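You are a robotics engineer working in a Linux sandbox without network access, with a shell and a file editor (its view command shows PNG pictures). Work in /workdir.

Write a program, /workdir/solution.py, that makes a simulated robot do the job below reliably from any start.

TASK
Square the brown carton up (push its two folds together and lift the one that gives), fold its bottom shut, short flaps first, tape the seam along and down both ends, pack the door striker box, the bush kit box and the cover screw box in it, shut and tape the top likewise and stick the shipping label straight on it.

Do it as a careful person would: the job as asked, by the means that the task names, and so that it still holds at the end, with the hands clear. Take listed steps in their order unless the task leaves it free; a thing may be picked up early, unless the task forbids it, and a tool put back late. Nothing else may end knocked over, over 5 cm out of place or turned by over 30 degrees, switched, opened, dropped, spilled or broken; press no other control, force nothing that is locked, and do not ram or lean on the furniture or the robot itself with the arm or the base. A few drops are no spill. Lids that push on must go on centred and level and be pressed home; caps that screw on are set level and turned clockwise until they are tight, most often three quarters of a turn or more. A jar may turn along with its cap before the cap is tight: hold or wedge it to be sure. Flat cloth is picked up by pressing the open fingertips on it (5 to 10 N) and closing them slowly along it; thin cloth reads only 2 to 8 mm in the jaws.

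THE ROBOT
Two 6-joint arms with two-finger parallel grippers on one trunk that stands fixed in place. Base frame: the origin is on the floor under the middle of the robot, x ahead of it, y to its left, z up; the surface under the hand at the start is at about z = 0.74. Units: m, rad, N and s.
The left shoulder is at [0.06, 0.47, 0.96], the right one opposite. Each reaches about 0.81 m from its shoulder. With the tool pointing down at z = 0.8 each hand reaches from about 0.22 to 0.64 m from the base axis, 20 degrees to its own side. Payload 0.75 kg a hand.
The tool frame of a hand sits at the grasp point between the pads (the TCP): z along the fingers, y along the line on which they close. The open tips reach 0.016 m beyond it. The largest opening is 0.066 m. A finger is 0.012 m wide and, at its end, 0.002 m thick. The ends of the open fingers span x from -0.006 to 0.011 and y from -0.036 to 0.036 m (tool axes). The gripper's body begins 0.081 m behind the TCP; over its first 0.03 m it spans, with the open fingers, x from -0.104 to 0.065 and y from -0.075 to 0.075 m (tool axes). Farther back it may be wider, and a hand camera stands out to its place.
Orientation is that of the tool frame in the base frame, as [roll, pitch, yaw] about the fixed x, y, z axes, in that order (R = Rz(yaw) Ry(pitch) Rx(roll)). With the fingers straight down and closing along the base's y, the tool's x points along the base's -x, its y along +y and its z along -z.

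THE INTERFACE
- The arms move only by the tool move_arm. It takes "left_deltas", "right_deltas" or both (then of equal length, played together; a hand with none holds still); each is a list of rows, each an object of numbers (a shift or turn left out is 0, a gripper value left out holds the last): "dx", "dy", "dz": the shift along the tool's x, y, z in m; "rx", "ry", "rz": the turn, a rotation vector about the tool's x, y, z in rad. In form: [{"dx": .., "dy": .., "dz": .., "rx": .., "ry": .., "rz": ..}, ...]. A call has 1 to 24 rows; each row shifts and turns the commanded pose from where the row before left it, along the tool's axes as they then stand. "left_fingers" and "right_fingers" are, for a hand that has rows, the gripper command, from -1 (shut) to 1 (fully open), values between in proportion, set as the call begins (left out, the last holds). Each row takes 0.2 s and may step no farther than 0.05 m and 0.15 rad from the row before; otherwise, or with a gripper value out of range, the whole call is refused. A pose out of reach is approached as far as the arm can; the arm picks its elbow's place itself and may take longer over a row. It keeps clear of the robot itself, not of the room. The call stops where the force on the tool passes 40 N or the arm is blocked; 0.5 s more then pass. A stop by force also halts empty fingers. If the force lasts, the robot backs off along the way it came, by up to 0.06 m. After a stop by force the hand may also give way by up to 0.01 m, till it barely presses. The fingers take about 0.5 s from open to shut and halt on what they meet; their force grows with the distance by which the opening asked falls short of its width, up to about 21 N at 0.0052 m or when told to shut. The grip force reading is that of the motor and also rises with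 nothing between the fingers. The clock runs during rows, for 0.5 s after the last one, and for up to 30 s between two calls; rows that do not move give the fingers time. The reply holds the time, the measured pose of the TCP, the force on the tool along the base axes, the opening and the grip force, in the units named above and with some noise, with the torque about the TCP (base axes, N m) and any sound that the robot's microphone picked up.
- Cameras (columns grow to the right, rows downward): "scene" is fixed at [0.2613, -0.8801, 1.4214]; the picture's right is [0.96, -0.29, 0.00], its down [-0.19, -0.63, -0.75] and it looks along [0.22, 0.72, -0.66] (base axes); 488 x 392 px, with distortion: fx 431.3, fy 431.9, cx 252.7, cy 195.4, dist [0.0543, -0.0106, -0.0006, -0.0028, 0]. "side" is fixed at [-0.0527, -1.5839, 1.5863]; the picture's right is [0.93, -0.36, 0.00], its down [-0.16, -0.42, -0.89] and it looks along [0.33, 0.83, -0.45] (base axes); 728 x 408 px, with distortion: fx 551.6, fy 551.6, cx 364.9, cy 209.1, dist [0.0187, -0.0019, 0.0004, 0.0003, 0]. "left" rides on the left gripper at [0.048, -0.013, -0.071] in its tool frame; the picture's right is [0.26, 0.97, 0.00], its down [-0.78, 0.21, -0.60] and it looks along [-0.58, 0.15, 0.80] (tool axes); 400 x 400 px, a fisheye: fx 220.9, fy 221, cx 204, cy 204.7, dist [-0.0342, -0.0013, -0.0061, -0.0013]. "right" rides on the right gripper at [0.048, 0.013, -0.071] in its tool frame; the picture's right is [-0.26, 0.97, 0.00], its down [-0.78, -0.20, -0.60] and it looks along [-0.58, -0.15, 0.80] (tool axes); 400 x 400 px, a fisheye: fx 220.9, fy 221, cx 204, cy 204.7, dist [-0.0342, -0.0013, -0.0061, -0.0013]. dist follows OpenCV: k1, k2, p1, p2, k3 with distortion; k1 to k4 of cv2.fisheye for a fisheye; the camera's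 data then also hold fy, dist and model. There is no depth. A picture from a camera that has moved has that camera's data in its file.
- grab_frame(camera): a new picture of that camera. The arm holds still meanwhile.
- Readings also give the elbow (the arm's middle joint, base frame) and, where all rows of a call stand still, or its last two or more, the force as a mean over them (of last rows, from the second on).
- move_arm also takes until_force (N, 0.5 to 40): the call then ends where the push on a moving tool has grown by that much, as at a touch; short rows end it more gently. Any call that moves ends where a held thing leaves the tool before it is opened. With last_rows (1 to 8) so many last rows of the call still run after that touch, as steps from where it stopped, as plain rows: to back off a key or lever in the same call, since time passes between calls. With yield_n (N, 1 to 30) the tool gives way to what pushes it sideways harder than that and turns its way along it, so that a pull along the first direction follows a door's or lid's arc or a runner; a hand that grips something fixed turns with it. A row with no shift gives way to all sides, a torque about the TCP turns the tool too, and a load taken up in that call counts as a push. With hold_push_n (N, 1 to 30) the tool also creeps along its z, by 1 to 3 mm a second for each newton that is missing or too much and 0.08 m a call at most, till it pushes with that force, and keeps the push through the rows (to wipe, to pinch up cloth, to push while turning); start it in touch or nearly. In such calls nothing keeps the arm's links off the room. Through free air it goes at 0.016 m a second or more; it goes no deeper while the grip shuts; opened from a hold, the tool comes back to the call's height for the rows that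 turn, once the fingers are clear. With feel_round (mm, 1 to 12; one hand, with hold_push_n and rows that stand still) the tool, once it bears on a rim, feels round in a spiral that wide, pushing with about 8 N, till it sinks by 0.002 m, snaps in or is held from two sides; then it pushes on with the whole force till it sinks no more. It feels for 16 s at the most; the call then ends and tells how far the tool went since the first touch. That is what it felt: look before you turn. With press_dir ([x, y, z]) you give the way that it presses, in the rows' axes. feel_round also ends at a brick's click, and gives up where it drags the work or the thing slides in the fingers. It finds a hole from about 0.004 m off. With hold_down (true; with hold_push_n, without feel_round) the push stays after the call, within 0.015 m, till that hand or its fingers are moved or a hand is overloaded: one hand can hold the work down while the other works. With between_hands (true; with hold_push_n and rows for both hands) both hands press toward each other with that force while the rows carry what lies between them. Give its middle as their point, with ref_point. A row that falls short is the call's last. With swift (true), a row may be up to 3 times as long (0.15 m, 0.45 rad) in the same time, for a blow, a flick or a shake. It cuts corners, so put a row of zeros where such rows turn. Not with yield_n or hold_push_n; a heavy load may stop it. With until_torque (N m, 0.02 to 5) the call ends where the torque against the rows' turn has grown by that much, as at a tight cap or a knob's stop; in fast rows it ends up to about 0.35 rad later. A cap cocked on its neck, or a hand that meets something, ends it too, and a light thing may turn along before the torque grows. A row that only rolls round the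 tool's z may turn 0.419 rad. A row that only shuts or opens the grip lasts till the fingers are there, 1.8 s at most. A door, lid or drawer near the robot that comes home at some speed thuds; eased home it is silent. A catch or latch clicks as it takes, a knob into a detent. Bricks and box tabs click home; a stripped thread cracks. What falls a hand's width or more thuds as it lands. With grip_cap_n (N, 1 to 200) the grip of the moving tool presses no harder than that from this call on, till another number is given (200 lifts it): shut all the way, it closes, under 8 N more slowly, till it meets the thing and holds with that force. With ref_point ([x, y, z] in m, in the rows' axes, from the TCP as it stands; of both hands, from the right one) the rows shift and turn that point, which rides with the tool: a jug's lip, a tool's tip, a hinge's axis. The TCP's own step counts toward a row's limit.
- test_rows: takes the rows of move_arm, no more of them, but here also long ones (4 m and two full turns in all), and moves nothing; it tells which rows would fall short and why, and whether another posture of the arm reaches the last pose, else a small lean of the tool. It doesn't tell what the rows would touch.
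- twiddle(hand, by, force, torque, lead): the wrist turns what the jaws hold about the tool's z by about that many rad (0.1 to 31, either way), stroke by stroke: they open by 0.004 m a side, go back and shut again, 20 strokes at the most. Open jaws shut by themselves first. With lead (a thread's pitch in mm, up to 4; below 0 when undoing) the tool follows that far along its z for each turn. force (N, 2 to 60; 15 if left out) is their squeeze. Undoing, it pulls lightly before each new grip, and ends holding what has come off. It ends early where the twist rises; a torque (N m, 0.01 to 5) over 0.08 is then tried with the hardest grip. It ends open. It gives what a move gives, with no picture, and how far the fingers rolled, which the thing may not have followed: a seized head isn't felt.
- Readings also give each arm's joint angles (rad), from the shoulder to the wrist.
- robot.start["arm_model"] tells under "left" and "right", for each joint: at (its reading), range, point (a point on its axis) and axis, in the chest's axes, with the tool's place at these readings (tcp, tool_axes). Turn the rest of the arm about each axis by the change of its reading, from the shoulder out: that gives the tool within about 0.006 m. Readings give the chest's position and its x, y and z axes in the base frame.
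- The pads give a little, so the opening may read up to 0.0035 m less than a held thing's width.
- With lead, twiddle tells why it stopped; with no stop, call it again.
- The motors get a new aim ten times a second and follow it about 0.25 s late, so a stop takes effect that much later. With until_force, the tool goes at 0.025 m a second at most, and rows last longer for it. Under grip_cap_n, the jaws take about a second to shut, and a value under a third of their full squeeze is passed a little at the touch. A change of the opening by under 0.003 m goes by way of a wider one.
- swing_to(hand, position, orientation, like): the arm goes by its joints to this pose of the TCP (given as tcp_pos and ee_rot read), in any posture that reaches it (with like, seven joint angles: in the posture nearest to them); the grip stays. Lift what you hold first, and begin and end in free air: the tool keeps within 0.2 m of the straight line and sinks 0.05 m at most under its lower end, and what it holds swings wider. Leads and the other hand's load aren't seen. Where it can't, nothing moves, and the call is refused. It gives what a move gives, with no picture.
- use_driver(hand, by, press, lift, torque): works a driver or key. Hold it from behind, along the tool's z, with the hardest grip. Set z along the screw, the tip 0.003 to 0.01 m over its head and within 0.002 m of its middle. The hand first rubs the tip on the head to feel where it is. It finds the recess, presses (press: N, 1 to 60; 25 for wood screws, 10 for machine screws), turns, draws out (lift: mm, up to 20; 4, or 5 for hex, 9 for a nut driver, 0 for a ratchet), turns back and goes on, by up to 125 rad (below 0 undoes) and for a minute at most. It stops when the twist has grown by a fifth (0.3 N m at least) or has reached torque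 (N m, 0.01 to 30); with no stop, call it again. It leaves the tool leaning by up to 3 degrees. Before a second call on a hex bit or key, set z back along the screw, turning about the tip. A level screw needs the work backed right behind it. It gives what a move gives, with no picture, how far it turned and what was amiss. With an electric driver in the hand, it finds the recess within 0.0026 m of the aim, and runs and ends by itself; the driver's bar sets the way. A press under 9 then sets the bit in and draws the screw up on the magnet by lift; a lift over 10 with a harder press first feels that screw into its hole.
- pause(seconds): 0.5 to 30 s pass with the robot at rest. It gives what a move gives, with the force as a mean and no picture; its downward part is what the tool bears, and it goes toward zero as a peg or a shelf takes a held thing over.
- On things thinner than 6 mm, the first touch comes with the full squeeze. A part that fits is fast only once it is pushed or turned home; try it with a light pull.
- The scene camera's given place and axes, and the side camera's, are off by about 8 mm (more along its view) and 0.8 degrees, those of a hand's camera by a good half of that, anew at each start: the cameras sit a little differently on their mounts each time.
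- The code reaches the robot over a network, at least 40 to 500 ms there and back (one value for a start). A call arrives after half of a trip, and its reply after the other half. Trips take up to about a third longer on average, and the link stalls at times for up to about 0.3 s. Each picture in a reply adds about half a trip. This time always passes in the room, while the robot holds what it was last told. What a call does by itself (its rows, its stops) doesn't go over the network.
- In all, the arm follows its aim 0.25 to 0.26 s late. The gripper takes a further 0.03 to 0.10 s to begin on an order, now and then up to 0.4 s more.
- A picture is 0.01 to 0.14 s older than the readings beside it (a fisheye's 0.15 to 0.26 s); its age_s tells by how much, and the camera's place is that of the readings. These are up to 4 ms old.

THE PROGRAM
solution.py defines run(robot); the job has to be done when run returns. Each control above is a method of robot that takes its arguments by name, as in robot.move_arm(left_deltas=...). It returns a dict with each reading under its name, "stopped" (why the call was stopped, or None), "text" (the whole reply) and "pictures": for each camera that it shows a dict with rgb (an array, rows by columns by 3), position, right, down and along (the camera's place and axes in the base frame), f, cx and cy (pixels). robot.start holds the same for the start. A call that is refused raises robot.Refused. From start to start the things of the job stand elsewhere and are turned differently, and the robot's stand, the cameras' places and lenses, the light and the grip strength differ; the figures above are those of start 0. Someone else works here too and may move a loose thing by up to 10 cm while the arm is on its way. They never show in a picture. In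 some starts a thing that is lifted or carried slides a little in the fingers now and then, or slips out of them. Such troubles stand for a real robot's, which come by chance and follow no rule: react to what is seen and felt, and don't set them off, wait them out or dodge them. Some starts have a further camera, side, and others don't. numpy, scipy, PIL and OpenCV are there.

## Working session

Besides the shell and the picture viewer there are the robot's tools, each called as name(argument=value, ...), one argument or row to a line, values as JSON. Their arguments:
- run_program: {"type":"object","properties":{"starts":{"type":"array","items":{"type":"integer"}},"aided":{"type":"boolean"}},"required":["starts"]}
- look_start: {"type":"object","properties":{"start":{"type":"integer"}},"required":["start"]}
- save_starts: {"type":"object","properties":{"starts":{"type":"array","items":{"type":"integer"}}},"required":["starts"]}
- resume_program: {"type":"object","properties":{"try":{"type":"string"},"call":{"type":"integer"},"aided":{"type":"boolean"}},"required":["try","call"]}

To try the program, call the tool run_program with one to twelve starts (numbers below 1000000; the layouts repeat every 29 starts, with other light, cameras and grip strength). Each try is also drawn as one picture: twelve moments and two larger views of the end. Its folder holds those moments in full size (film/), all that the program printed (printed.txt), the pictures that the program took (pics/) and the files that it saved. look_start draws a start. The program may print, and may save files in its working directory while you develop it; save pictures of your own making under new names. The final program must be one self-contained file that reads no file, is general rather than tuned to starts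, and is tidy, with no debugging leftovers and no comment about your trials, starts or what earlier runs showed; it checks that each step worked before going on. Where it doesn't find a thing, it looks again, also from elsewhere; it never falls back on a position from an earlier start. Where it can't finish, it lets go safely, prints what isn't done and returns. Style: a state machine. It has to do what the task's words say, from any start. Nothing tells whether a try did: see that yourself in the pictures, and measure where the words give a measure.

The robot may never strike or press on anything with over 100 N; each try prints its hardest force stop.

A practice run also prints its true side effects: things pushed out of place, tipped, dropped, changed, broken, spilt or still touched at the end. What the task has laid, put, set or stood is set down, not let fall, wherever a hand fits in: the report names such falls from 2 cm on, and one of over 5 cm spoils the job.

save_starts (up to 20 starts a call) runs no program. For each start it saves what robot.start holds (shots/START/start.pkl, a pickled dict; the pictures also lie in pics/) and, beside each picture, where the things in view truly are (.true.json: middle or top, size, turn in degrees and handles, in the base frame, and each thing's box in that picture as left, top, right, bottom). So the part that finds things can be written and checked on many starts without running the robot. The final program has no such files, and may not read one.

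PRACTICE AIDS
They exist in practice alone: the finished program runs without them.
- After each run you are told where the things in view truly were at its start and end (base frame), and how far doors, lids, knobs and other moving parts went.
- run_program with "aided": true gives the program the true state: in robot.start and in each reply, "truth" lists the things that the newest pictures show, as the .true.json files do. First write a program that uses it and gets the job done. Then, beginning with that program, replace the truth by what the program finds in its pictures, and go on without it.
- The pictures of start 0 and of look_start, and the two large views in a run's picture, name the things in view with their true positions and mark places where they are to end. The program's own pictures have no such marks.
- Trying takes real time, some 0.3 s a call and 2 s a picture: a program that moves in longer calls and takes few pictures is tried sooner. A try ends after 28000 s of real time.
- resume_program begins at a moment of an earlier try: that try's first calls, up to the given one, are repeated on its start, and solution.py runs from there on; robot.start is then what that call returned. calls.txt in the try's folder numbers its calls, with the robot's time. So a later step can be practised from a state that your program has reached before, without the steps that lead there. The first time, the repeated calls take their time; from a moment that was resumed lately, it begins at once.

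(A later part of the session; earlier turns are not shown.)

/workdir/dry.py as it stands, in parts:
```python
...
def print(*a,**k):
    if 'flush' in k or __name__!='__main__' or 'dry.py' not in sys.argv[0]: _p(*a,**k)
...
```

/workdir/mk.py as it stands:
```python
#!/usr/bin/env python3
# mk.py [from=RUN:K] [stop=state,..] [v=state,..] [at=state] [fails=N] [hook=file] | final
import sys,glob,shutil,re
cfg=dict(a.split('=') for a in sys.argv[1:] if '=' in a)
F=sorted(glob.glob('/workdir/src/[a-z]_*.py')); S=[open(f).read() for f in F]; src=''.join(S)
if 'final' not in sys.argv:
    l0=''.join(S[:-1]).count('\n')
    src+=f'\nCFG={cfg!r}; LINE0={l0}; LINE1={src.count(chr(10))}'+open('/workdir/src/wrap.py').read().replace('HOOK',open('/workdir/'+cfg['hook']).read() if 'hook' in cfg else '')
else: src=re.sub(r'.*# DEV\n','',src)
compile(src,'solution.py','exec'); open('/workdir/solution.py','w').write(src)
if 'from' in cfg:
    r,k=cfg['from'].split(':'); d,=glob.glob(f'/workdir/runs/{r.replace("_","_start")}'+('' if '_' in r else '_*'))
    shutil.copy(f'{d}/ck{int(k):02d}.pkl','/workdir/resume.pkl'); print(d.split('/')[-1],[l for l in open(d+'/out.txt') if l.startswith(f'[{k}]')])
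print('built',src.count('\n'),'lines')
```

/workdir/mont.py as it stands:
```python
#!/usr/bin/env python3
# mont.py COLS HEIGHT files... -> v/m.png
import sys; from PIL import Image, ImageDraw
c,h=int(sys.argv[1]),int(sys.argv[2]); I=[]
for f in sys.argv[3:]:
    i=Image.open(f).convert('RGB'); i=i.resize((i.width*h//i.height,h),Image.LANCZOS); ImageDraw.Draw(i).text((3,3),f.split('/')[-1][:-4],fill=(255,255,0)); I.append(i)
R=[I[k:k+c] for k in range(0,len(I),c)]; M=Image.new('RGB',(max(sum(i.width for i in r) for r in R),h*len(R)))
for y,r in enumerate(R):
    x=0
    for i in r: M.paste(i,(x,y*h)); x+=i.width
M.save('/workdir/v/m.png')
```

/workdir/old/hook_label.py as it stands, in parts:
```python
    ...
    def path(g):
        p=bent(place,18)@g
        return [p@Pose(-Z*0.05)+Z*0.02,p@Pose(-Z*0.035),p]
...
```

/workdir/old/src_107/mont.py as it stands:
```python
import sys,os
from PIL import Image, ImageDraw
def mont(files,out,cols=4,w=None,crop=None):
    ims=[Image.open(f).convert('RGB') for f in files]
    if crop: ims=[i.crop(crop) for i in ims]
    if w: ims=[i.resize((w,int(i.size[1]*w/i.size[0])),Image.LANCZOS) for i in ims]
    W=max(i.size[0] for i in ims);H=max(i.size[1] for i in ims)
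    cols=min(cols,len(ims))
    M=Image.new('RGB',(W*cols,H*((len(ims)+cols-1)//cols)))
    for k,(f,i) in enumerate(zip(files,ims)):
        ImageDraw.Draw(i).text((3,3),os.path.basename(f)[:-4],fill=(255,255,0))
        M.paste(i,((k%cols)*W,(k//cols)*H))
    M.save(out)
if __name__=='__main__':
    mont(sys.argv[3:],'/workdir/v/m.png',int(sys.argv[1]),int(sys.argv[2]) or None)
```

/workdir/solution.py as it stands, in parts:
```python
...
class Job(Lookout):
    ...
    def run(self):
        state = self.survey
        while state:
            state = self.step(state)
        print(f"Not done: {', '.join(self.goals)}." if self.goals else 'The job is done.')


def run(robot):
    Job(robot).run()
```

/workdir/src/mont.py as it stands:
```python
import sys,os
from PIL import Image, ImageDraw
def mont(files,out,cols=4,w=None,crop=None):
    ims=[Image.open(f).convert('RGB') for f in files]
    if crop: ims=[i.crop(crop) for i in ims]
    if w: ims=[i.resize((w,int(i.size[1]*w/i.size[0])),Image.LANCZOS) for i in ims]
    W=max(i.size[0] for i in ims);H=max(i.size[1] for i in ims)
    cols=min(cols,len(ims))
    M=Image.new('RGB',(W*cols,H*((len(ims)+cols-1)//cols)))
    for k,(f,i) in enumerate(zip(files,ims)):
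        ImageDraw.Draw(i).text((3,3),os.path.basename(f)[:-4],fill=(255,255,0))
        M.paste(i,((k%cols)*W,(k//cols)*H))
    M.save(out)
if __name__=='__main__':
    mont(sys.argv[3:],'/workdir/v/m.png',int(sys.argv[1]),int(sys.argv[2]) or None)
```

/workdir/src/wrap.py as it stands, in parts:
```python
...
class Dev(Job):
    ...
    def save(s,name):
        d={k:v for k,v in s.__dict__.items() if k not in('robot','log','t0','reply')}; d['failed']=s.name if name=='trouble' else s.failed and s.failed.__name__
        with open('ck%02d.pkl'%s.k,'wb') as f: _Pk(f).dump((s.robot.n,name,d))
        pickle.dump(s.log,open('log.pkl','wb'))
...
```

```bash
cd /workdir
./chk.py 117 first; python3 -c "
from PIL import Image
i=Image.open('v/c.png'); i.resize((i.width*2//3,i.height*2//3)).save('v/c1.png')"; ./chk.py 117 last;  python3 -c "
from PIL import Image
i=Image.open('v/c.png'); i.resize((i.width*2//3,i.height*2//3)).save('v/c2.png')"
python3 - <<'E'
import glob
from PIL import Image, ImageDraw
M=Image.new('RGB',(6*260,2*260))
for k,s in enumerate(range(219,231)):
    p=sorted(glob.glob(f'runs/117_start{s}/pics/*_right.png'))[-1]
    t=Image.open(p).convert('RGB').crop((90,0,300,210)).resize((260,260),Image.LANCZOS); ImageDraw.Draw(t).text((3,3),str(s),fill=(255,0,0)); M.paste(t,(260*(k%6),260*(k//6)))
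M.save('v/e.png')
E
for s in 116_start215 117_start223 117_start227 117_start220; do echo == $s; grep -n -i "stop\|left the\|thud" runs/$s/calls.txt | head -5; done; head -5 runs/117_start223/calls.txt
```

```text
== 116_start215
== 117_start223
== 117_start227
== 117_start220
1 0.9 s move_arm
2 3.1 s move_arm
3 8.4 s move_arm
4 8.9 s grab_frame
5 12.4 s move_arm
```

View /workdir/v/c1.png

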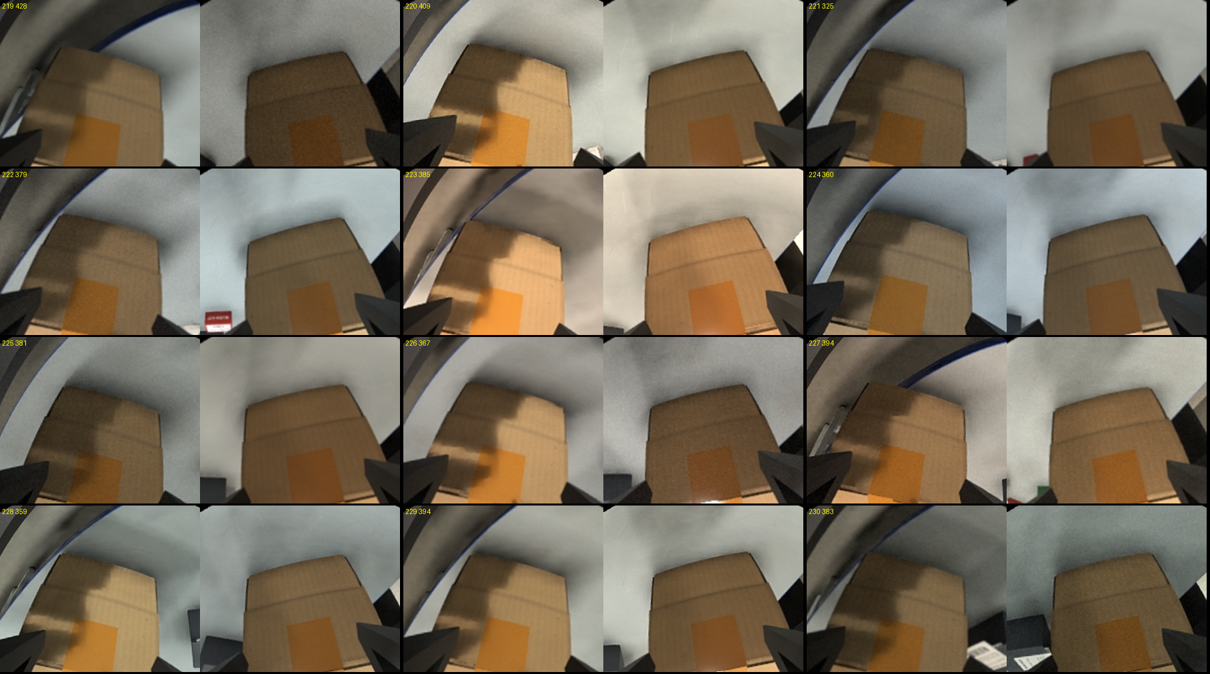

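View /workdir/v/c2.png

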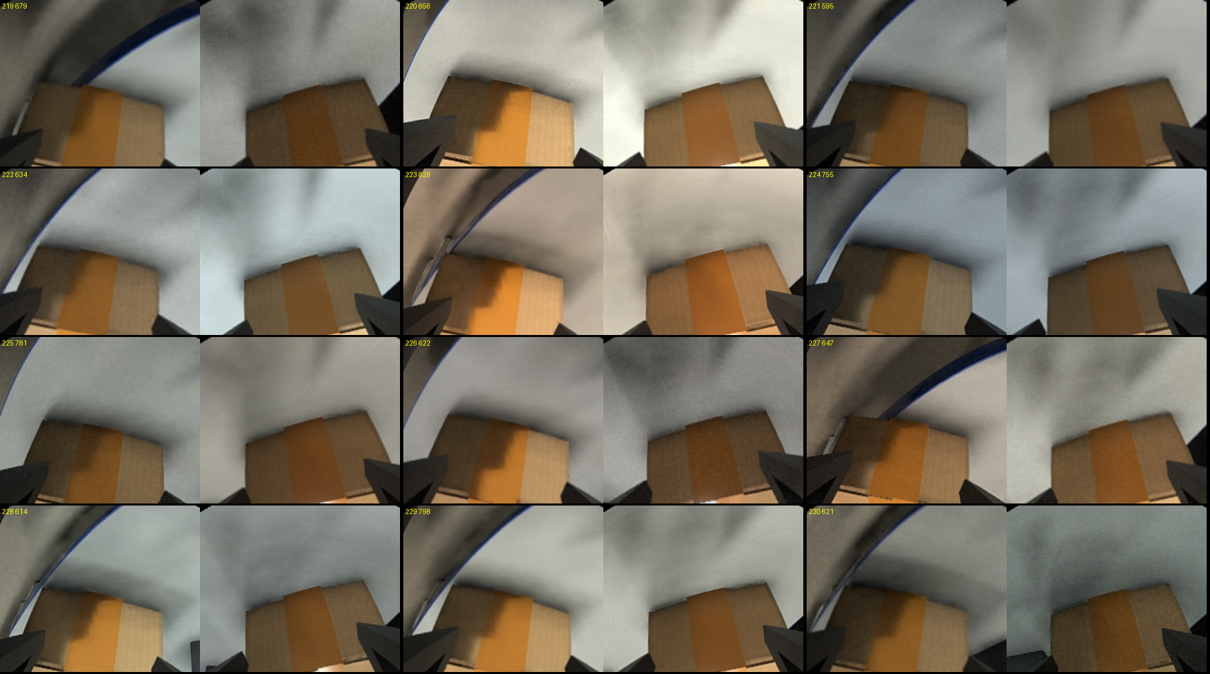

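View /workdir/v/e.png

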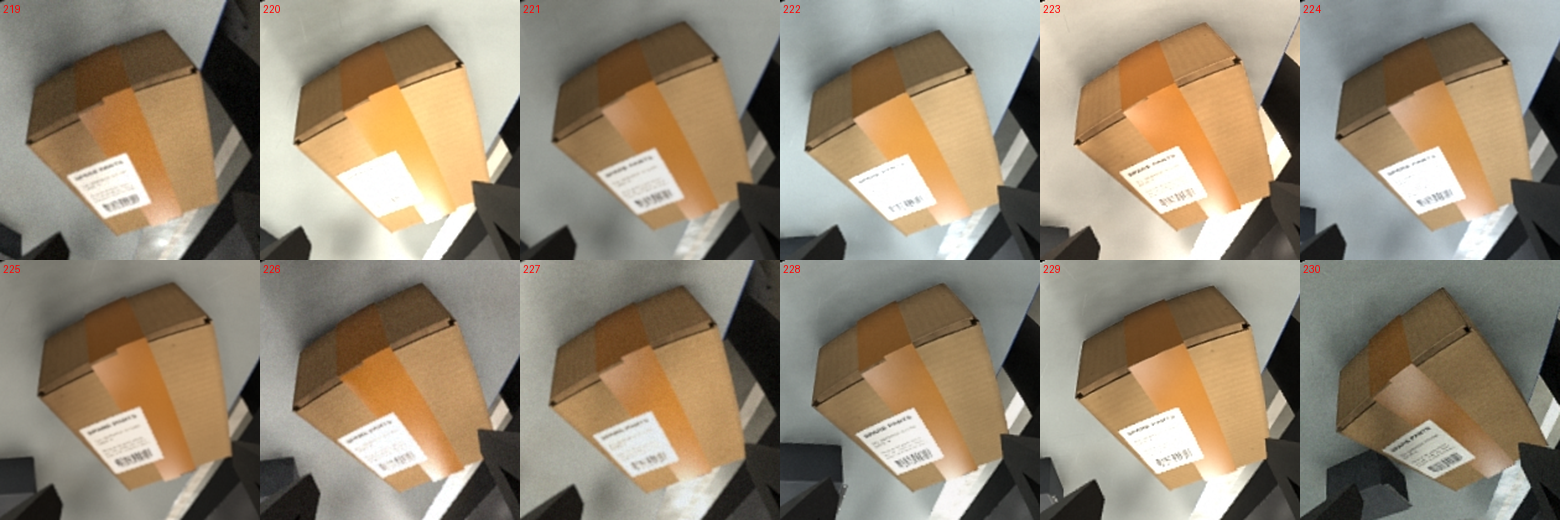

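```bash
cd /workdir; ./mk.py stop=square_up fails=8 limit=3000
```

```text
built 2652 lines
```

run_program(
  starts=[215,223,227],
  aided=true,
)

```text
start 215: the program ran to its end; ended at 218 s after 135 calls; force stops 0; side effects: none; picture: runs/118_start215/film.png
truly, at the start (base frame, m): door striker box middle [0.48, 0.009, 0.761], turned -90.0 degrees; brown carton inside top [0.406, -0.22, 0.818], turned -90.0 degrees; bush kit box middle [0.62, 0.137, 0.758], turned 177.0 degrees; cover screw box middle [0.379, 0.147, 0.755], turned 135.0 degrees; shipping label middle [0.59, 0.011, 0.815], turned -96.0 degrees; brown carton left bottom flap middle [0.366, -0.185, 0.748], turned to 0.0 degrees (shut 90.0, open 0.0); brown carton front bottom flap middle [0.362, -0.22, 0.742], turned to 0.0 degrees (shut 90.0, open 0.0); brown carton left wall middle [0.451, -0.186, 0.748], turned to 2.0 degrees (shut 90.0, open 0.0); brown carton back bottom flap middle [0.361, -0.37, 0.751], turned to 0.0 degrees (shut 90.0, open 0.0); brown carton left top flap middle [0.536, -0.186, 0.748], turned to 0.0 degrees (shut 90.0, open 0.0); brown carton back wall middle [0.45, -0.371, 0.751], turned to 178.0 degrees (shut 90.0, open 0.0); brown carton right bottom flap middle [0.365, -0.405, 0.744], turned to -0.0 degrees (shut 90.0, open 0.0); brown carton front top flap middle [0.54, -0.221, 0.742], turned to 0.0 degrees (shut 90.0, open 0.0); brown carton right wall middle [0.45, -0.406, 0.744], turned to 2.0 degrees (shut 90.0, open 0.0); brown carton back top flap middle [0.539, -0.371, 0.751], turned to 0.0 degrees (shut 90.0, open 0.0); label feeder middle [0.622, 0.007, 0.777], turned -96.0 degrees
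truly, at the end (base frame, m): door striker box middle [0.509, 0.169, 0.761], turned -91.0 degrees; brown carton inside top [0.406, -0.22, 0.818], turned -90.0 degrees; bush kit box middle [0.592, 0.294, 0.758], turned 143.0 degrees; cover screw box middle [0.39, 0.235, 0.755], turned -89.0 degrees; shipping label middle [0.59, 0.011, 0.815], turned -96.0 degrees; red tape gun middle [0.534, -0.566, 0.769], turned 10.0 degrees; brown carton right wall middle [0.45, -0.406, 0.744], turned to 2.0 degrees (shut 90.0, open 0.0); brown carton right top flap middle [0.535, -0.406, 0.744], turned to -0.0 degrees (shut 90.0, open 0.0); brown carton back wall middle [0.45, -0.371, 0.751], turned to 178.0 degrees (shut 90.0, open 0.0); brown carton right bottom flap middle [0.365, -0.405, 0.744], turned to -0.0 degrees (shut 90.0, open 0.0); brown carton back top flap middle [0.539, -0.371, 0.751], turned to 0.0 degrees (shut 90.0, open 0.0); brown carton back bottom flap middle [0.361, -0.37, 0.751], turned to 0.0 degrees (shut 90.0, open 0.0); label feeder middle [0.622, 0.007, 0.777], turned -96.0 degrees; brown carton front top flap middle [0.54, -0.221, 0.742], turned to 0.0 degrees (shut 90.0, open 0.0); brown carton front bottom flap middle [0.362, -0.22, 0.742], turned to 0.0 degrees (shut 90.0, open 0.0); brown carton left wall middle [0.451, -0.186, 0.748], turned to 2.0 degrees (shut 90.0, open 0.0)
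truly, parts that move: brown carton left bottom flap turns from 90 (shut) to 0 (open) degrees: 0 at the start, 0 to 0 on the way, 0 at the end; brown carton front bottom flap turns from 90 (shut) to 0 (open) degrees: 0 at the start, 0 to 0 on the way, 0 at the end; brown carton left wall turns from 90 (shut) to 0 (open) degrees: 2 at the start, 2 to 2 on the way, 2 at the end; brown carton back bottom flap turns from 90 (shut) to 0 (open) degrees: 0 at the start, 0 to 0 on the way, 0 at the end; brown carton left top flap turns from 90 (shut) to 0 (open) degrees: 0 at the start, 0 to 0 on the way, 0 at the end; brown carton back wall turns from 90 (shut) to 0 (open) degrees: 178 at the start, 178 to 178 on the way, 178 at the end; brown carton right bottom flap turns from 90 (shut) to 0 (open) degrees: -0 at the start, -0 to -0 on the way, -0 at the end; brown carton front top flap turns from 90 (shut) to 0 (open) degrees: 0 at the start, 0 to 0 on the way, 0 at the end

start 223: the program ran to its end; ended at 257 s after 122 calls; force stops 0; side effects: none; picture: runs/118_start223/film.png
truly, at the start (base frame, m): brown carton middle [0.51, -0.093, 0.742], turned -132.0 degrees; door striker box middle [0.347, 0.185, 0.761], turned 32.0 degrees; brown carton inside top [0.477, -0.063, 0.818], turned -132.0 degrees; bush kit box middle [0.476, 0.166, 0.758], turned -9.0 degrees; cover screw box middle [0.484, 0.304, 0.755], turned 127.0 degrees; shipping label middle [0.587, 0.221, 0.815], turned -112.0 degrees; brown carton back bottom flap middle [0.344, -0.144, 0.751], turned to 0.0 degrees (shut 90.0, open 0.0); brown carton right bottom flap middle [0.323, -0.173, 0.744], turned to -0.0 degrees (shut 90.0, open 0.0); brown carton back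 wall middle [0.409, -0.204, 0.751], turned to 178.0 degrees (shut 90.0, open 0.0); brown carton front bottom flap middle [0.444, -0.033, 0.742], turned to 0.0 degrees (shut 90.0, open 0.0); brown carton right wall middle [0.386, -0.23, 0.744], turned to 2.0 degrees (shut 90.0, open 0.0); brown carton left bottom flap middle [0.471, -0.009, 0.748], turned to 0.0 degrees (shut 90.0, open 0.0); brown carton left wall middle [0.534, -0.067, 0.748], turned to 2.0 degrees (shut 90.0, open 0.0); brown carton back top flap middle [0.475, -0.263, 0.751], turned to 0.0 degrees (shut 90.0, open 0.0); brown carton right top flap middle [0.449, -0.287, 0.744], turned to -0.0 degrees (shut 90.0, open 0.0); label feeder middle [0.618, 0.209, 0.777], turned -112.0 degrees
truly, at the end (base frame, m): brown carton middle [0.414, -0.043, 0.742], turned -92.0 degrees; door striker box middle [0.314, 0.218, 0.761], turned -90.0 degrees; brown carton inside top [0.369, -0.041, 0.818], turned -92.0 degrees; bush kit box middle [0.356, 0.318, 0.758], turned 90.0 degrees; cover screw box middle [0.484, 0.304, 0.755], turned 127.0 degrees; shipping label middle [0.587, 0.221, 0.815], turned -112.0 degrees; brown carton left bottom flap middle [0.33, -0.005, 0.748], turned to 0.4 degrees (shut 90.0, open 0.0); brown carton back bottom flap middle [0.32, -0.19, 0.751], turned to 0.4 degrees (shut 90.0, open 0.0); brown carton front bottom flap middle [0.325, -0.04, 0.742], turned to 0.0 degrees (shut 90.0, open 0.0); brown carton right bottom flap middle [0.323, -0.225, 0.744], turned to -0.0 degrees (shut 90.0, open 0.0); brown carton back wall middle [0.409, -0.193, 0.751], turned to 178.0 degrees (shut 90.0, open 0.0); brown carton right wall middle [0.408, -0.228, 0.744], turned to 2.0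 degrees (shut 90.0, open 0.0); brown carton left wall middle [0.415, -0.008, 0.748], turned to 2.0 degrees (shut 90.0, open 0.0); brown carton right top flap middle [0.493, -0.23, 0.744], turned to -0.0 degrees (shut 90.0, open 0.0); brown carton back top flap middle [0.498, -0.195, 0.751], turned to 0.0 degrees (shut 90.0, open 0.0); brown carton left top flap middle [0.5, -0.01, 0.748], turned to 0.0 degrees (shut 90.0, open 0.0)
truly, parts that move: brown carton back bottom flap turns from 90 (shut) to 0 (open) degrees: 0 at the start, 0 to 0.4 on the way, 0.4 at the end; brown carton right bottom flap turns from 90 (shut) to 0 (open) degrees: -0 at the start, -0 to -0 on the way, -0 at the end; brown carton back wall turns from 90 (shut) to 0 (open) degrees: 178 at the start, 178 to 178 on the way, 178 at the end; brown carton front bottom flap turns from 90 (shut) to 0 (open) degrees: 0 at the start, 0 to 0 on the way, 0 at the end; brown carton right wall turns from 90 (shut) to 0 (open) degrees: 2 at the start, 2 to 2 on the way, 2 at the end; brown carton left bottom flap turns from 90 (shut) to 0 (open) degrees: 0 at the start, 0 to 0.4 on the way, 0.4 at the end; brown carton left wall turns from 90 (shut) to 0 (open) degrees: 2 at the start, 2 to 2 on the way, 2 at the end; brown carton back top flap turns from 90 (shut) to 0 (open) degrees: 0 at the start, 0 to 0 on the way, 0 at the end

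start 227: the program ran to its end; ended at 267 s after 150 calls; force stops 0; side effects: none; picture: runs/118_start227/film.png
truly, at the start (base frame, m): door striker box middle [0.355, 0.095, 0.761], turned 76.0 degrees; brown carton inside top [0.445, -0.175, 0.818], turned -90.0 degrees; bush kit box middle [0.458, 0.003, 0.758], turned -174.0 degrees; cover screw box middle [0.453, 0.1, 0.755], turned -3.0 degrees; shipping label middle [0.638, 0.08, 0.815], turned -90.0 degrees; brown carton back bottom flap middle [0.401, -0.325, 0.751], turned to 0.0 degrees (shut 90.0, open 0.0); brown carton front bottom flap middle [0.401, -0.175, 0.742], turned to 0.0 degrees (shut 90.0, open 0.0); brown carton left bottom flap middle [0.405, -0.14, 0.748], turned to 0.0 degrees (shut 90.0, open 0.0); brown carton back wall middle [0.49, -0.325, 0.751], turned to 178.0 degrees (shut 90.0, open 0.0); brown carton right bottom flap middle [0.405, -0.36, 0.744], turned to -0.0 degrees (shut 90.0, open 0.0); brown carton left wall middle [0.49, -0.14, 0.748], turned to 2.0 degrees (shut 90.0, open 0.0); brown carton right wall middle [0.49, -0.36, 0.744], turned to 2.0 degrees (shut 90.0, open 0.0); brown carton back top flap middle [0.579, -0.325, 0.751], turned to 0.0 degrees (shut 90.0, open 0.0); brown carton front top flap middle [0.579, -0.175, 0.742], turned to 0.0 degrees (shut 90.0, open 0.0); brown carton left top flap middle [0.575, -0.14, 0.748], turned to 0.0 degrees (shut 90.0, open 0.0); brown carton right top flap middle [0.575, -0.36, 0.744], turned to -0.0 degrees (shut 90.0, open 0.0)
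truly, at the end (base frame, m): door striker box middle [0.394, 0.25, 0.761], turned 1.0 degrees; brown carton inside top [0.399, -0.164, 0.818], turned -90.0 degrees; bush kit box middle [0.573, 0.231, 0.758], turned 136.0 degrees; cover screw box middle [0.495, 0.149, 0.755], turned 91.0 degrees; shipping label middle [0.638, 0.08, 0.815], turned -90.0 degrees; brown carton left wall middle [0.444, -0.128, 0.748], turned to 2.0 degrees (shut 90.0, open 0.0); brown carton left bottom flap middle [0.359, -0.129, 0.748], turned to 0.4 degrees (shut 90.0, open 0.0); brown carton front bottom flap middle [0.355, -0.164, 0.742], turned to 0.0 degrees (shut 90.0, open 0.0); brown carton back bottom flap middle [0.356, -0.314, 0.751], turned to 0.2 degrees (shut 90.0, open 0.0); brown carton left top flap middle [0.529, -0.128, 0.748], turned to 0.0 degrees (shut 90.0, open 0.0); brown carton right bottom flap middle [0.36, -0.349, 0.744], turned to -0.0 degrees (shut 90.0, open 0.0); brown carton back wall middle [0.445, -0.314, 0.751], turned to 178.0 degrees (shut 90.0, open 0.0); brown carton front top flap middle [0.533, -0.163, 0.742], turned to 0.0 degrees (shut 90.0, open 0.0); brown carton right wall middle [0.445, -0.349, 0.744], turned to 2.0 degrees (shut 90.0, open 0.0); brown carton back top flap middle [0.533, -0.313, 0.751], turned to 0.0 degrees (shut 90.0, open 0.0); brown carton right top flap middle [0.53, -0.348, 0.744], turned to -0.0 degrees (shut 90.0, open 0.0)
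truly, parts that move: brown carton back bottom flap turns from 90 (shut) to 0 (open) degrees: 0 at the start, 0 to 0.2 on the way, 0.2 at the end; brown carton front bottom flap turns from 90 (shut) to 0 (open) degrees: 0 at the start, 0 to 0 on the way, 0 at the end; brown carton left bottom flap turns from 90 (shut) to 0 (open) degrees: 0 at the start, 0 to 0.4 on the way, 0.4 at the end; brown carton back wall turns from 90 (shut) to 0 (open) degrees: 178 at the start, 178 to 178 on the way, 178 at the end; brown carton right bottom flap turns from 90 (shut) to 0 (open) degrees: -0 at the start, -0 to -0 on the way, -0 at the end; brown carton left wall turns from 90 (shut) to 0 (open) degrees: 2 at the start, 2 to 2 on the way, 2 at the end; brown carton right wall turns from 90 (shut) to 0 (open) degrees: 2 at the start, 2 to 2 on the way, 2 at the end; brown carton back top flap turns from 90 (shut) to 0 (open) degrees: 0 at the start, 0 to 0 on the way, 0 at the end
```

```bash
cd /workdir && for s in 215 223 227; do echo == $s; grep -n -i "stop\|reach\|left the\|thud\|refus" runs/118_start$s/out.txt runs/118_start$s/moves.txt | cut -c1-330 | head -8; done
```

```text
== 215
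== 223
== 227
```

```bash
cd /workdir && for p in 116_start215 117_start223 117_start227; do s=${p##*start}; echo == $s; for r in $p 118_start$s; do awk '{printf "%s", ($4=="move_arm"?"m":($4=="grab_frame"?"G":($4=="pause"?"p":"S")))}' runs/$r/calls.txt | cut -c1-190; echo; done; done; paste <(sed -n 88,135p runs/117_start223/calls.txt) <(sed -n 88,135p runs/118_start223/calls.txt) | column -t | cut -c1-80; sed -n 1,40p runs/118_start223/out.txt | cut -c1-160
```

```text
== 215
mmmGmpGmpGmpGmpGmSmpGmmpGmpGmSmmpGmpGmpGmmpGmmpGmSmpGmmpGmSmGGGGmpGmpGmpGmpGmpGmpGmmpGmmmmmmmmmmmSmpGmpGmmpGmmmmmmmmmmmmSmpGmmmmmmmmmmmpGmpGmpGmmSmmSmpGpGGmmmmmmmmmmmmmmmmmmmmmmmmpmmmpGmpGGm

mmmGmpGmpGmpGmpGmSmpGmmpGmpGmSmmpGmpGmpGmmpGmmpGmSmpGmmpGmSmGGGGmpGmpGmpGmpGmpGmpGmmpGmmmmmmmmmmmSmpGmpGmmpGmmmmmmmmmmmSmpGmmmmmmmmmmGG

== 223
mmmGmpGmpGmpGmSmpGmmpGmmpGmpGmSmmmpGmpGmpGmSmpGmmpGmmpGmpGmSmmGGmpGmpGmpGmpGmpGmmpGmmmmmmmmmmmmpGmmmmmmmmmmmpGmpGmpGmmpGmmpGmmmmmmmmmmmmmmmmmmmmmpGmpGmmSmmSmpGpGGmmmmmmmmmmmmmmmmmmpmmmpGmpGG

mmmGmpGmpGmpGmSmpGmmpGmmpGmpGmSmmmpGmpGmpGmSmpGmmpGmmpGmpGmSmmGGmpGmpGmpGmpGmpGmmpGmmmmmmmmmmmpGmmmmmmmmmmmmmmmmmmmpGmpGGG

== 227
mmmGmpGmpGmpGmSmpGmmpGmmpGmSmpGmmpGmSmpGmpGmmpGmpGmSmpGmpGmmGGmpGmpGmpGmpGmpGmmmmpGmmmmmmmmmmmmpGmmmmmmmmmmmmpGmmmmmmmmmmmmmpGmmmpGmpGmmmmmmmmmpGmpGmmmmmmmmmpGmpGmmSmmSmpGpGGmmmmmmmmmmmmmmmm

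mmmGmpGmpGmpGmSmpGmmpGmmpGmSmpGmmpGmSmpGmpGmmpGmpGmSmpGmpGmmGGmpGmpGmpGmpGmpGmmmmpGmmmmmmmmmmmmpGmmmmmmmmmmmmpGmmmmmmmmmmmmmmmmmmpGmpGmmmmmmmmmpGmpGGG

[1] survey #0 t0 r0
   brink 0.2580000000000001
  learnt (6,4)0.1 (-5,2,2,-12,7,15,3,0,0,0,-3,8,0,-7,-2,-2) (2,5,-5,10,-48,-10,-3,-1,-3,1,-3,0,1,2,-2,-5)
  #67 measure tape gun True (491,-412) 10 err (7,4)0.3
  #70 measure label True (590,227) -22 err (3,6)0.3
  #73 measure door striker box True (351,188) 32 err (4,3)-0.2
  #76 measure bush kit box True (481,171) 170 err (5,5)-0.9
  #79 measure cover screw box True (486,308) 129 err (2,4)2.1
[2] make_room #79 t170 r97
  #83 measure bush kit box True (481,170) 170 err (5,4)-0.8
[3] make_room #92 t199 r113
  #96 measure door striker box True (350,188) 32 err (3,3)-0.4
[4] make_room #105 t225 r128
  #120 measure flat carton True (419,-40) -92 err (5,3)0.3
[5] make_room #120 t254 r144
[6] square_up #120 t254 r144
  #122 T yaw-92 tilt0 in[0.369,-0.041,0.818] lw=2 rw=2
END t254 r146 left: 8bash: column: command not found
```

```bash
cd /workdir && ./mk.py final && cmp solution.py old/final_117.py && echo restored; python3 - <<'E'
import glob,os,subprocess
F=[]
for r,k in (('116_start215',136),('117_start223',109),('117_start227',126)):
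    calls=[l.split()[3] for l in open(f'runs/{r}/calls.txt')]
    P=[p for p in sorted(glob.glob(f'runs/{r}/pics/*.png')) if not os.path.basename(p).startswith('000')]
    G=[i for i,c in enumerate(calls) if c=='grab_frame']
    j=min(range(len(G)),key=lambda n:abs(G[n]-k)); F+=P[j-1:j+3]; print(r,[os.path.basename(p) for p in P[j-1:j+3]])
subprocess.run(['./mont.py','4','280',*F])
E
```

```text
built 2512 lines
restored
116_start215 ['151_left.png', '165_left.png', '168_left.png', '172_right.png']
117_start223 ['123_left.png', '138_left.png', '141_left.png', '145_right.png']
117_start227 ['135_left.png', '153_right.png', '159_left.png', '162_right.png']
```

View /workdir/v/m.png

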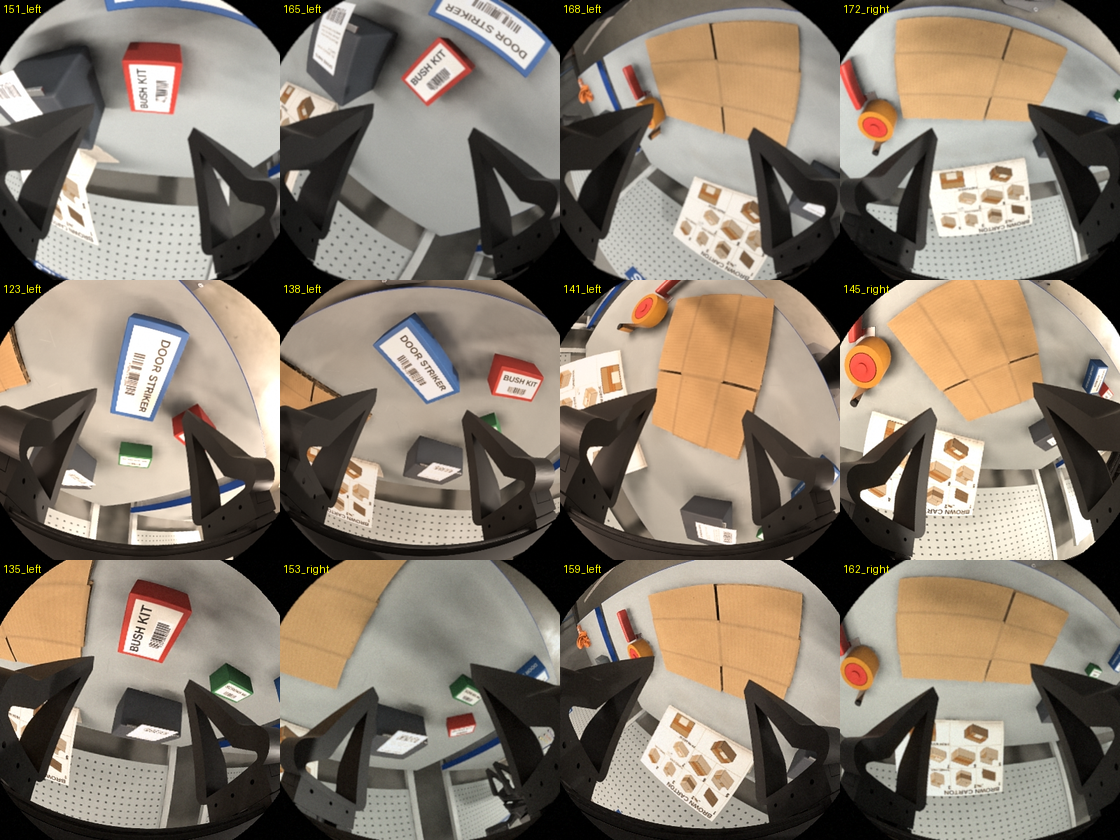

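```bash
cd /workdir; cmp solution.py old/final_117.py
```

```text
(no output)
```

run_program(
  starts=[231,232,233,234,235,236,237,238,239,240,241,242],
)

```text
start 231: the program ran to its end; ended at 1183 s after 635 calls; force stops 0; side effects: none; picture: runs/119_start231/film.png
truly, at the start (base frame, m): brown carton middle [0.417, -0.089, 0.742], turned -97.0 degrees; door striker box middle [0.307, 0.131, 0.761], turned 86.0 degrees; brown carton inside top [0.372, -0.084, 0.818], turned -97.0 degrees; bush kit box middle [0.53, 0.106, 0.758], turned -165.0 degrees; cover screw box middle [0.39, 0.162, 0.755], turned -47.0 degrees; shipping label middle [0.574, 0.247, 0.815], turned -62.0 degrees; brown carton back wall middle [0.397, -0.238, 0.751], turned to 178.0 degrees (shut 90.0, open 0.0); brown carton back bottom flap middle [0.309, -0.226, 0.751], turned to 0.0 degrees (shut 90.0, open 0.0); brown carton back top flap middle [0.485, -0.249, 0.751], turned to 0.0 degrees (shut 90.0, open 0.0); brown carton front bottom flap middle [0.329, -0.078, 0.742], turned to 0.0 degrees (shut 90.0, open 0.0); brown carton left wall middle [0.421, -0.054, 0.748], turned to 2.0 degrees (shut 90.0, open 0.0); brown carton left bottom flap middle [0.337, -0.043, 0.748], turned to 0.0 degrees (shut 90.0, open 0.0); brown carton front top flap middle [0.505, -0.101, 0.742], turned to 0.0 degrees (shut 90.0, open 0.0); brown carton left top flap middle [0.505, -0.065, 0.748], turned to 0.0 degrees (shut 90.0, open 0.0); label feeder middle [0.603, 0.262, 0.777], turned -62.0 degrees; red tape gun middle [0.484, -0.466, 0.769], turned 10.0 degrees
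truly, at the end (base frame, m): brown carton middle [0.441, -0.03, 0.792], turned -58.0 degrees; door striker box middle [0.418, -0.123, 0.768], turned 29.0 degrees; brown carton inside top [0.375, -0.071, 0.748], turned -58.0 degrees; bush kit box middle [0.37, -0.005, 0.765], turned -148.0 degrees; cover screw box middle [0.407, -0.056, 0.758], turned -148.0 degrees; shipping label middle [0.409, -0.049, 0.845], turned -150.0 degrees; brown carton right top flap middle [0.414, -0.134, 0.839], turned to 89.7 degrees (shut 90.0, open 0.0); brown carton back top flap middle [0.343, -0.092, 0.843], turned to 89.7 degrees (shut 90.0, open 0.0); brown carton back wall middle [0.311, -0.113, 0.792], turned to 90.7 degrees (shut 90.0, open 0.0); brown carton right wall middle [0.434, -0.167, 0.792], turned to 89.3 degrees (shut 90.0, open 0.0); red tape gun middle [0.487, -0.468, 0.769], turned 9.0 degrees
truly, parts that move: brown carton back wall turns from 90 (shut) to 0 (open) degrees: 178 at the start, 50.6 to 178 on the way, 90.7 at the end; brown carton back bottom flap turns from 90 (shut) to 0 (open) degrees: 0 at the start, -0.1 to 90.3 on the way, 90 at the end; brown carton back top flap turns from 90 (shut) to 0 (open) degrees: 0 at the start, -0.6 to 90.3 on the way, 89.7 at the end; brown carton front bottom flap turns from 90 (shut) to 0 (open) degrees: 0 at the start, 0 to 90.3 on the way, 90 at the end; brown carton left wall turns from 90 (shut) to 0 (open) degrees: 2 at the start, 2 to 129.4 on the way, 89.3 at the end; brown carton left bottom flap turns from 90 (shut) to 0 (open) degrees: 0 at the start, 0 to 127.1 on the way, 89.7 at the end; brown carton front top flap turns from 90 (shut) to 0 (open) degrees: 0 at the start, -0.6 to 90.1 on the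 way, 90.1 at the end; brown carton left top flap turns from 90 (shut) to 0 (open) degrees: 0 at the start, 0 to 123.7 on the way, 89.7 at the end
make_room: the fingers missed the cover screw box
The job is done.

start 232: the program ran to its end; ended at 1432 s after 822 calls; force stops 0; side effects: none; picture: runs/119_start232/film.png
truly, at the start (base frame, m): brown carton middle [0.421, -0.169, 0.742], turned -71.0 degrees; door striker box middle [0.302, 0.037, 0.761], turned -89.0 degrees; brown carton inside top [0.379, -0.183, 0.818], turned -71.0 degrees; bush kit box middle [0.442, 0.157, 0.758], turned 55.0 degrees; cover screw box middle [0.448, 0.008, 0.755], turned 100.0 degrees; shipping label middle [0.594, -0.036, 0.815], turned -75.0 degrees; brown carton left bottom flap middle [0.329, -0.164, 0.748], turned to 0.0 degrees (shut 90.0, open 0.0); brown carton front bottom flap middle [0.337, -0.198, 0.742], turned to 0.0 degrees (shut 90.0, open 0.0); brown carton left wall middle [0.409, -0.135, 0.748], turned to 2.0 degrees (shut 90.0, open 0.0); brown carton left top flap middle [0.489, -0.107, 0.748], turned to 0.0 degrees (shut 90.0, open 0.0); brown carton back bottom flap middle [0.387, -0.34, 0.751], turned to 0.0 degrees (shut 90.0, open 0.0); brown carton front top flap middle [0.504, -0.139, 0.742], turned to 0.0 degrees (shut 90.0, open 0.0); label feeder middle [0.626, -0.028, 0.777], turned -75.0 degrees; brown carton back wall middle [0.471, -0.31, 0.751], turned to 178.0 degrees (shut 90.0, open 0.0); brown carton right bottom flap middle [0.402, -0.371, 0.744], turned to -0.0 degrees (shut 90.0, open 0.0); brown carton right wall middle [0.482, -0.343, 0.744], turned to 2.0 degrees (shut 90.0, open 0.0)
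truly, at the end (base frame, m): brown carton middle [0.298, -0.124, 0.792], turned 120.0 degrees; door striker box middle [0.325, -0.03, 0.768], turned -150.0 degrees; brown carton inside top [0.364, -0.085, 0.748], turned 120.0 degrees; bush kit box middle [0.374, -0.152, 0.765], turned -149.0 degrees; cover screw box middle [0.339, -0.097, 0.758], turned 32.0 degrees; shipping label middle [0.397, -0.062, 0.845], turned -149.0 degrees
truly, parts that move: brown carton left bottom flap turns from 90 (shut) to 0 (open) degrees: 0 at the start, 0 to 127.1 on the way, 89.7 at the end; brown carton front bottom flap turns from 90 (shut) to 0 (open) degrees: 0 at the start, -1.5 to 90.3 on the way, 90 at the end; brown carton left wall turns from 90 (shut) to 0 (open) degrees: 2 at the start, 2 to 129.5 on the way, 89.3 at the end; brown carton left top flap turns from 90 (shut) to 0 (open) degrees: 0 at the start, 0 to 124.3 on the way, 89.9 at the end; brown carton back bottom flap turns from 90 (shut) to 0 (open) degrees: 0 at the start, -1.5 to 90.3 on the way, 90 at the end; brown carton front top flap turns from 90 (shut) to 0 (open) degrees: 0 at the start, -0.5 to 90.3 on the way, 89.8 at the end; brown carton back wall turns from 90 (shut) to 0 (open) degrees: 178 at the start, 50.5 to 178 on the way, 90.7 at the end; brown carton right bottom flap turns from 90 (shut) to 0 (open) degrees: -0 at the start, -0 to 126.4 on the way, 89.7 at the end
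make_room: the fingers missed the bush kit box
check_tape: the tape has a gap
The job is done.

start 233: the program ran to its end; ended at 1222 s after 636 calls; force stops 0; side effects: none; picture: runs/119_start233/film.png
truly, at the start (base frame, m): brown carton middle [0.477, -0.159, 0.742], turned -74.0 degrees; door striker box middle [0.307, 0.004, 0.761], turned 104.0 degrees; brown carton inside top [0.434, -0.171, 0.818], turned -74.0 degrees; bush kit box middle [0.451, 0.019, 0.758], turned -63.0 degrees; cover screw box middle [0.493, 0.157, 0.755], turned -55.0 degrees; shipping label middle [0.63, 0.077, 0.815], turned -60.0 degrees; brown carton back bottom flap middle [0.432, -0.327, 0.751], turned to 0.0 degrees (shut 90.0, open 0.0); brown carton front bottom flap middle [0.391, -0.183, 0.742], turned to 0.0 degrees (shut 90.0, open 0.0); brown carton left bottom flap middle [0.386, -0.148, 0.748], turned to 0.0 degrees (shut 90.0, open 0.0); brown carton right bottom flap middle [0.445, -0.36, 0.744], turned to -0.0 degrees (shut 90.0, open 0.0); brown carton back wall middle [0.517, -0.303, 0.751], turned to 178.0 degrees (shut 90.0, open 0.0); brown carton left wall middle [0.467, -0.125, 0.748], turned to 2.0 degrees (shut 90.0, open 0.0); brown carton right wall middle [0.527, -0.337, 0.744], turned to 2.0 degrees (shut 90.0, open 0.0); brown carton back top flap middle [0.603, -0.279, 0.751], turned to 0.0 degrees (shut 90.0, open 0.0); brown carton front top flap middle [0.562, -0.135, 0.742], turned to 0.0 degrees (shut 90.0, open 0.0); brown carton left top flap middle [0.549, -0.102, 0.748], turned to 0.0 degrees (shut 90.0, open 0.0)
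truly, at the end (base frame, m): brown carton middle [0.445, -0.044, 0.792], turned -61.0 degrees; door striker box middle [0.423, -0.136, 0.768], turned -151.0 degrees; brown carton inside top [0.378, -0.081, 0.748], turned -61.0 degrees; bush kit box middle [0.375, -0.017, 0.765], turned 30.0 degrees; cover screw box middle [0.409, -0.07, 0.758], turned -149.0 degrees; shipping label middle [0.411, -0.061, 0.845], turned -153.0 degrees; brown carton right top flap middle [0.414, -0.149, 0.839], turned to 90.0 degrees (shut 90.0, open 0.0); brown carton back top flap middle [0.347, -0.105, 0.843], turned to 89.8 degrees (shut 90.0, open 0.0); brown carton right wall middle [0.434, -0.182, 0.792], turned to 87.6 degrees (shut 90.0, open 0.0); brown carton back wall middle [0.314, -0.124, 0.792], turned to 92.4 degrees (shut 90.0, open 0.0); brown carton front top flap middle [0.411, -0.062, 0.843], turned to 90.3 degrees (shut 90.0, open 0.0)
truly, parts that move: brown carton back bottom flap turns from 90 (shut) to 0 (open) degrees: 0 at the start, 0 to 90.3 on the way, 90 at the end; brown carton front bottom flap turns from 90 (shut) to 0 (open) degrees: 0 at the start, -0.5 to 90.3 on the way, 90 at the end; brown carton left bottom flap turns from 90 (shut) to 0 (open) degrees: 0 at the start, 0 to 126.3 on the way, 89.7 at the end; brown carton right bottom flap turns from 90 (shut) to 0 (open) degrees: -0 at the start, -0 to 127.4 on the way, 89.7 at the end; brown carton back wall turns from 90 (shut) to 0 (open) degrees: 178 at the start, 51.3 to 178 on the way, 92.4 at the end; brown carton left wall turns from 90 (shut) to 0 (open) degrees: 2 at the start, 2 to 128.7 on the way, 87.6 at the end; brown carton right wall turns from 90 (shut) to 0 (open) degrees: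 2 at the start, 2 to 128.7 on the way, 87.6 at the end; brown carton back top flap turns from 90 (shut) to 0 (open) degrees: 0 at the start, -0.5 to 90.3 on the way, 89.8 at the end
The job is done.

start 234: the program ran to its end; ended at 1321 s after 652 calls; force stops 0; side effects: none; picture: runs/119_start234/film.png
truly, at the start (base frame, m): brown carton middle [0.352, -0.196, 0.742], turned -97.0 degrees; door striker box middle [0.319, 0.141, 0.761], turned 40.0 degrees; brown carton inside top [0.307, -0.191, 0.818], turned -97.0 degrees; bush kit box middle [0.297, 0.02, 0.758], turned 54.0 degrees; cover screw box middle [0.431, 0.047, 0.755], turned -76.0 degrees; shipping label middle [0.579, 0.089, 0.815], turned -100.0 degrees; brown carton left wall middle [0.356, -0.161, 0.748], turned to 2.0 degrees (shut 90.0, open 0.0); brown carton left top flap middle [0.44, -0.172, 0.748], turned to 0.0 degrees (shut 90.0, open 0.0); brown carton front top flap middle [0.44, -0.208, 0.742], turned to 0.0 degrees (shut 90.0, open 0.0); brown carton left bottom flap middle [0.272, -0.151, 0.748], turned to 0.0 degrees (shut 90.0, open 0.0); brown carton front bottom flap middle [0.264, -0.185, 0.742], turned to 0.0 degrees (shut 90.0, open 0.0); brown carton back wall middle [0.333, -0.345, 0.751], turned to 178.0 degrees (shut 90.0, open 0.0); brown carton back top flap middle [0.421, -0.356, 0.751], turned to 0.0 degrees (shut 90.0, open 0.0); brown carton back bottom flap middle [0.244, -0.334, 0.751], turned to 0.0 degrees (shut 90.0, open 0.0); label feeder middle [0.611, 0.083, 0.777], turned -100.0 degrees
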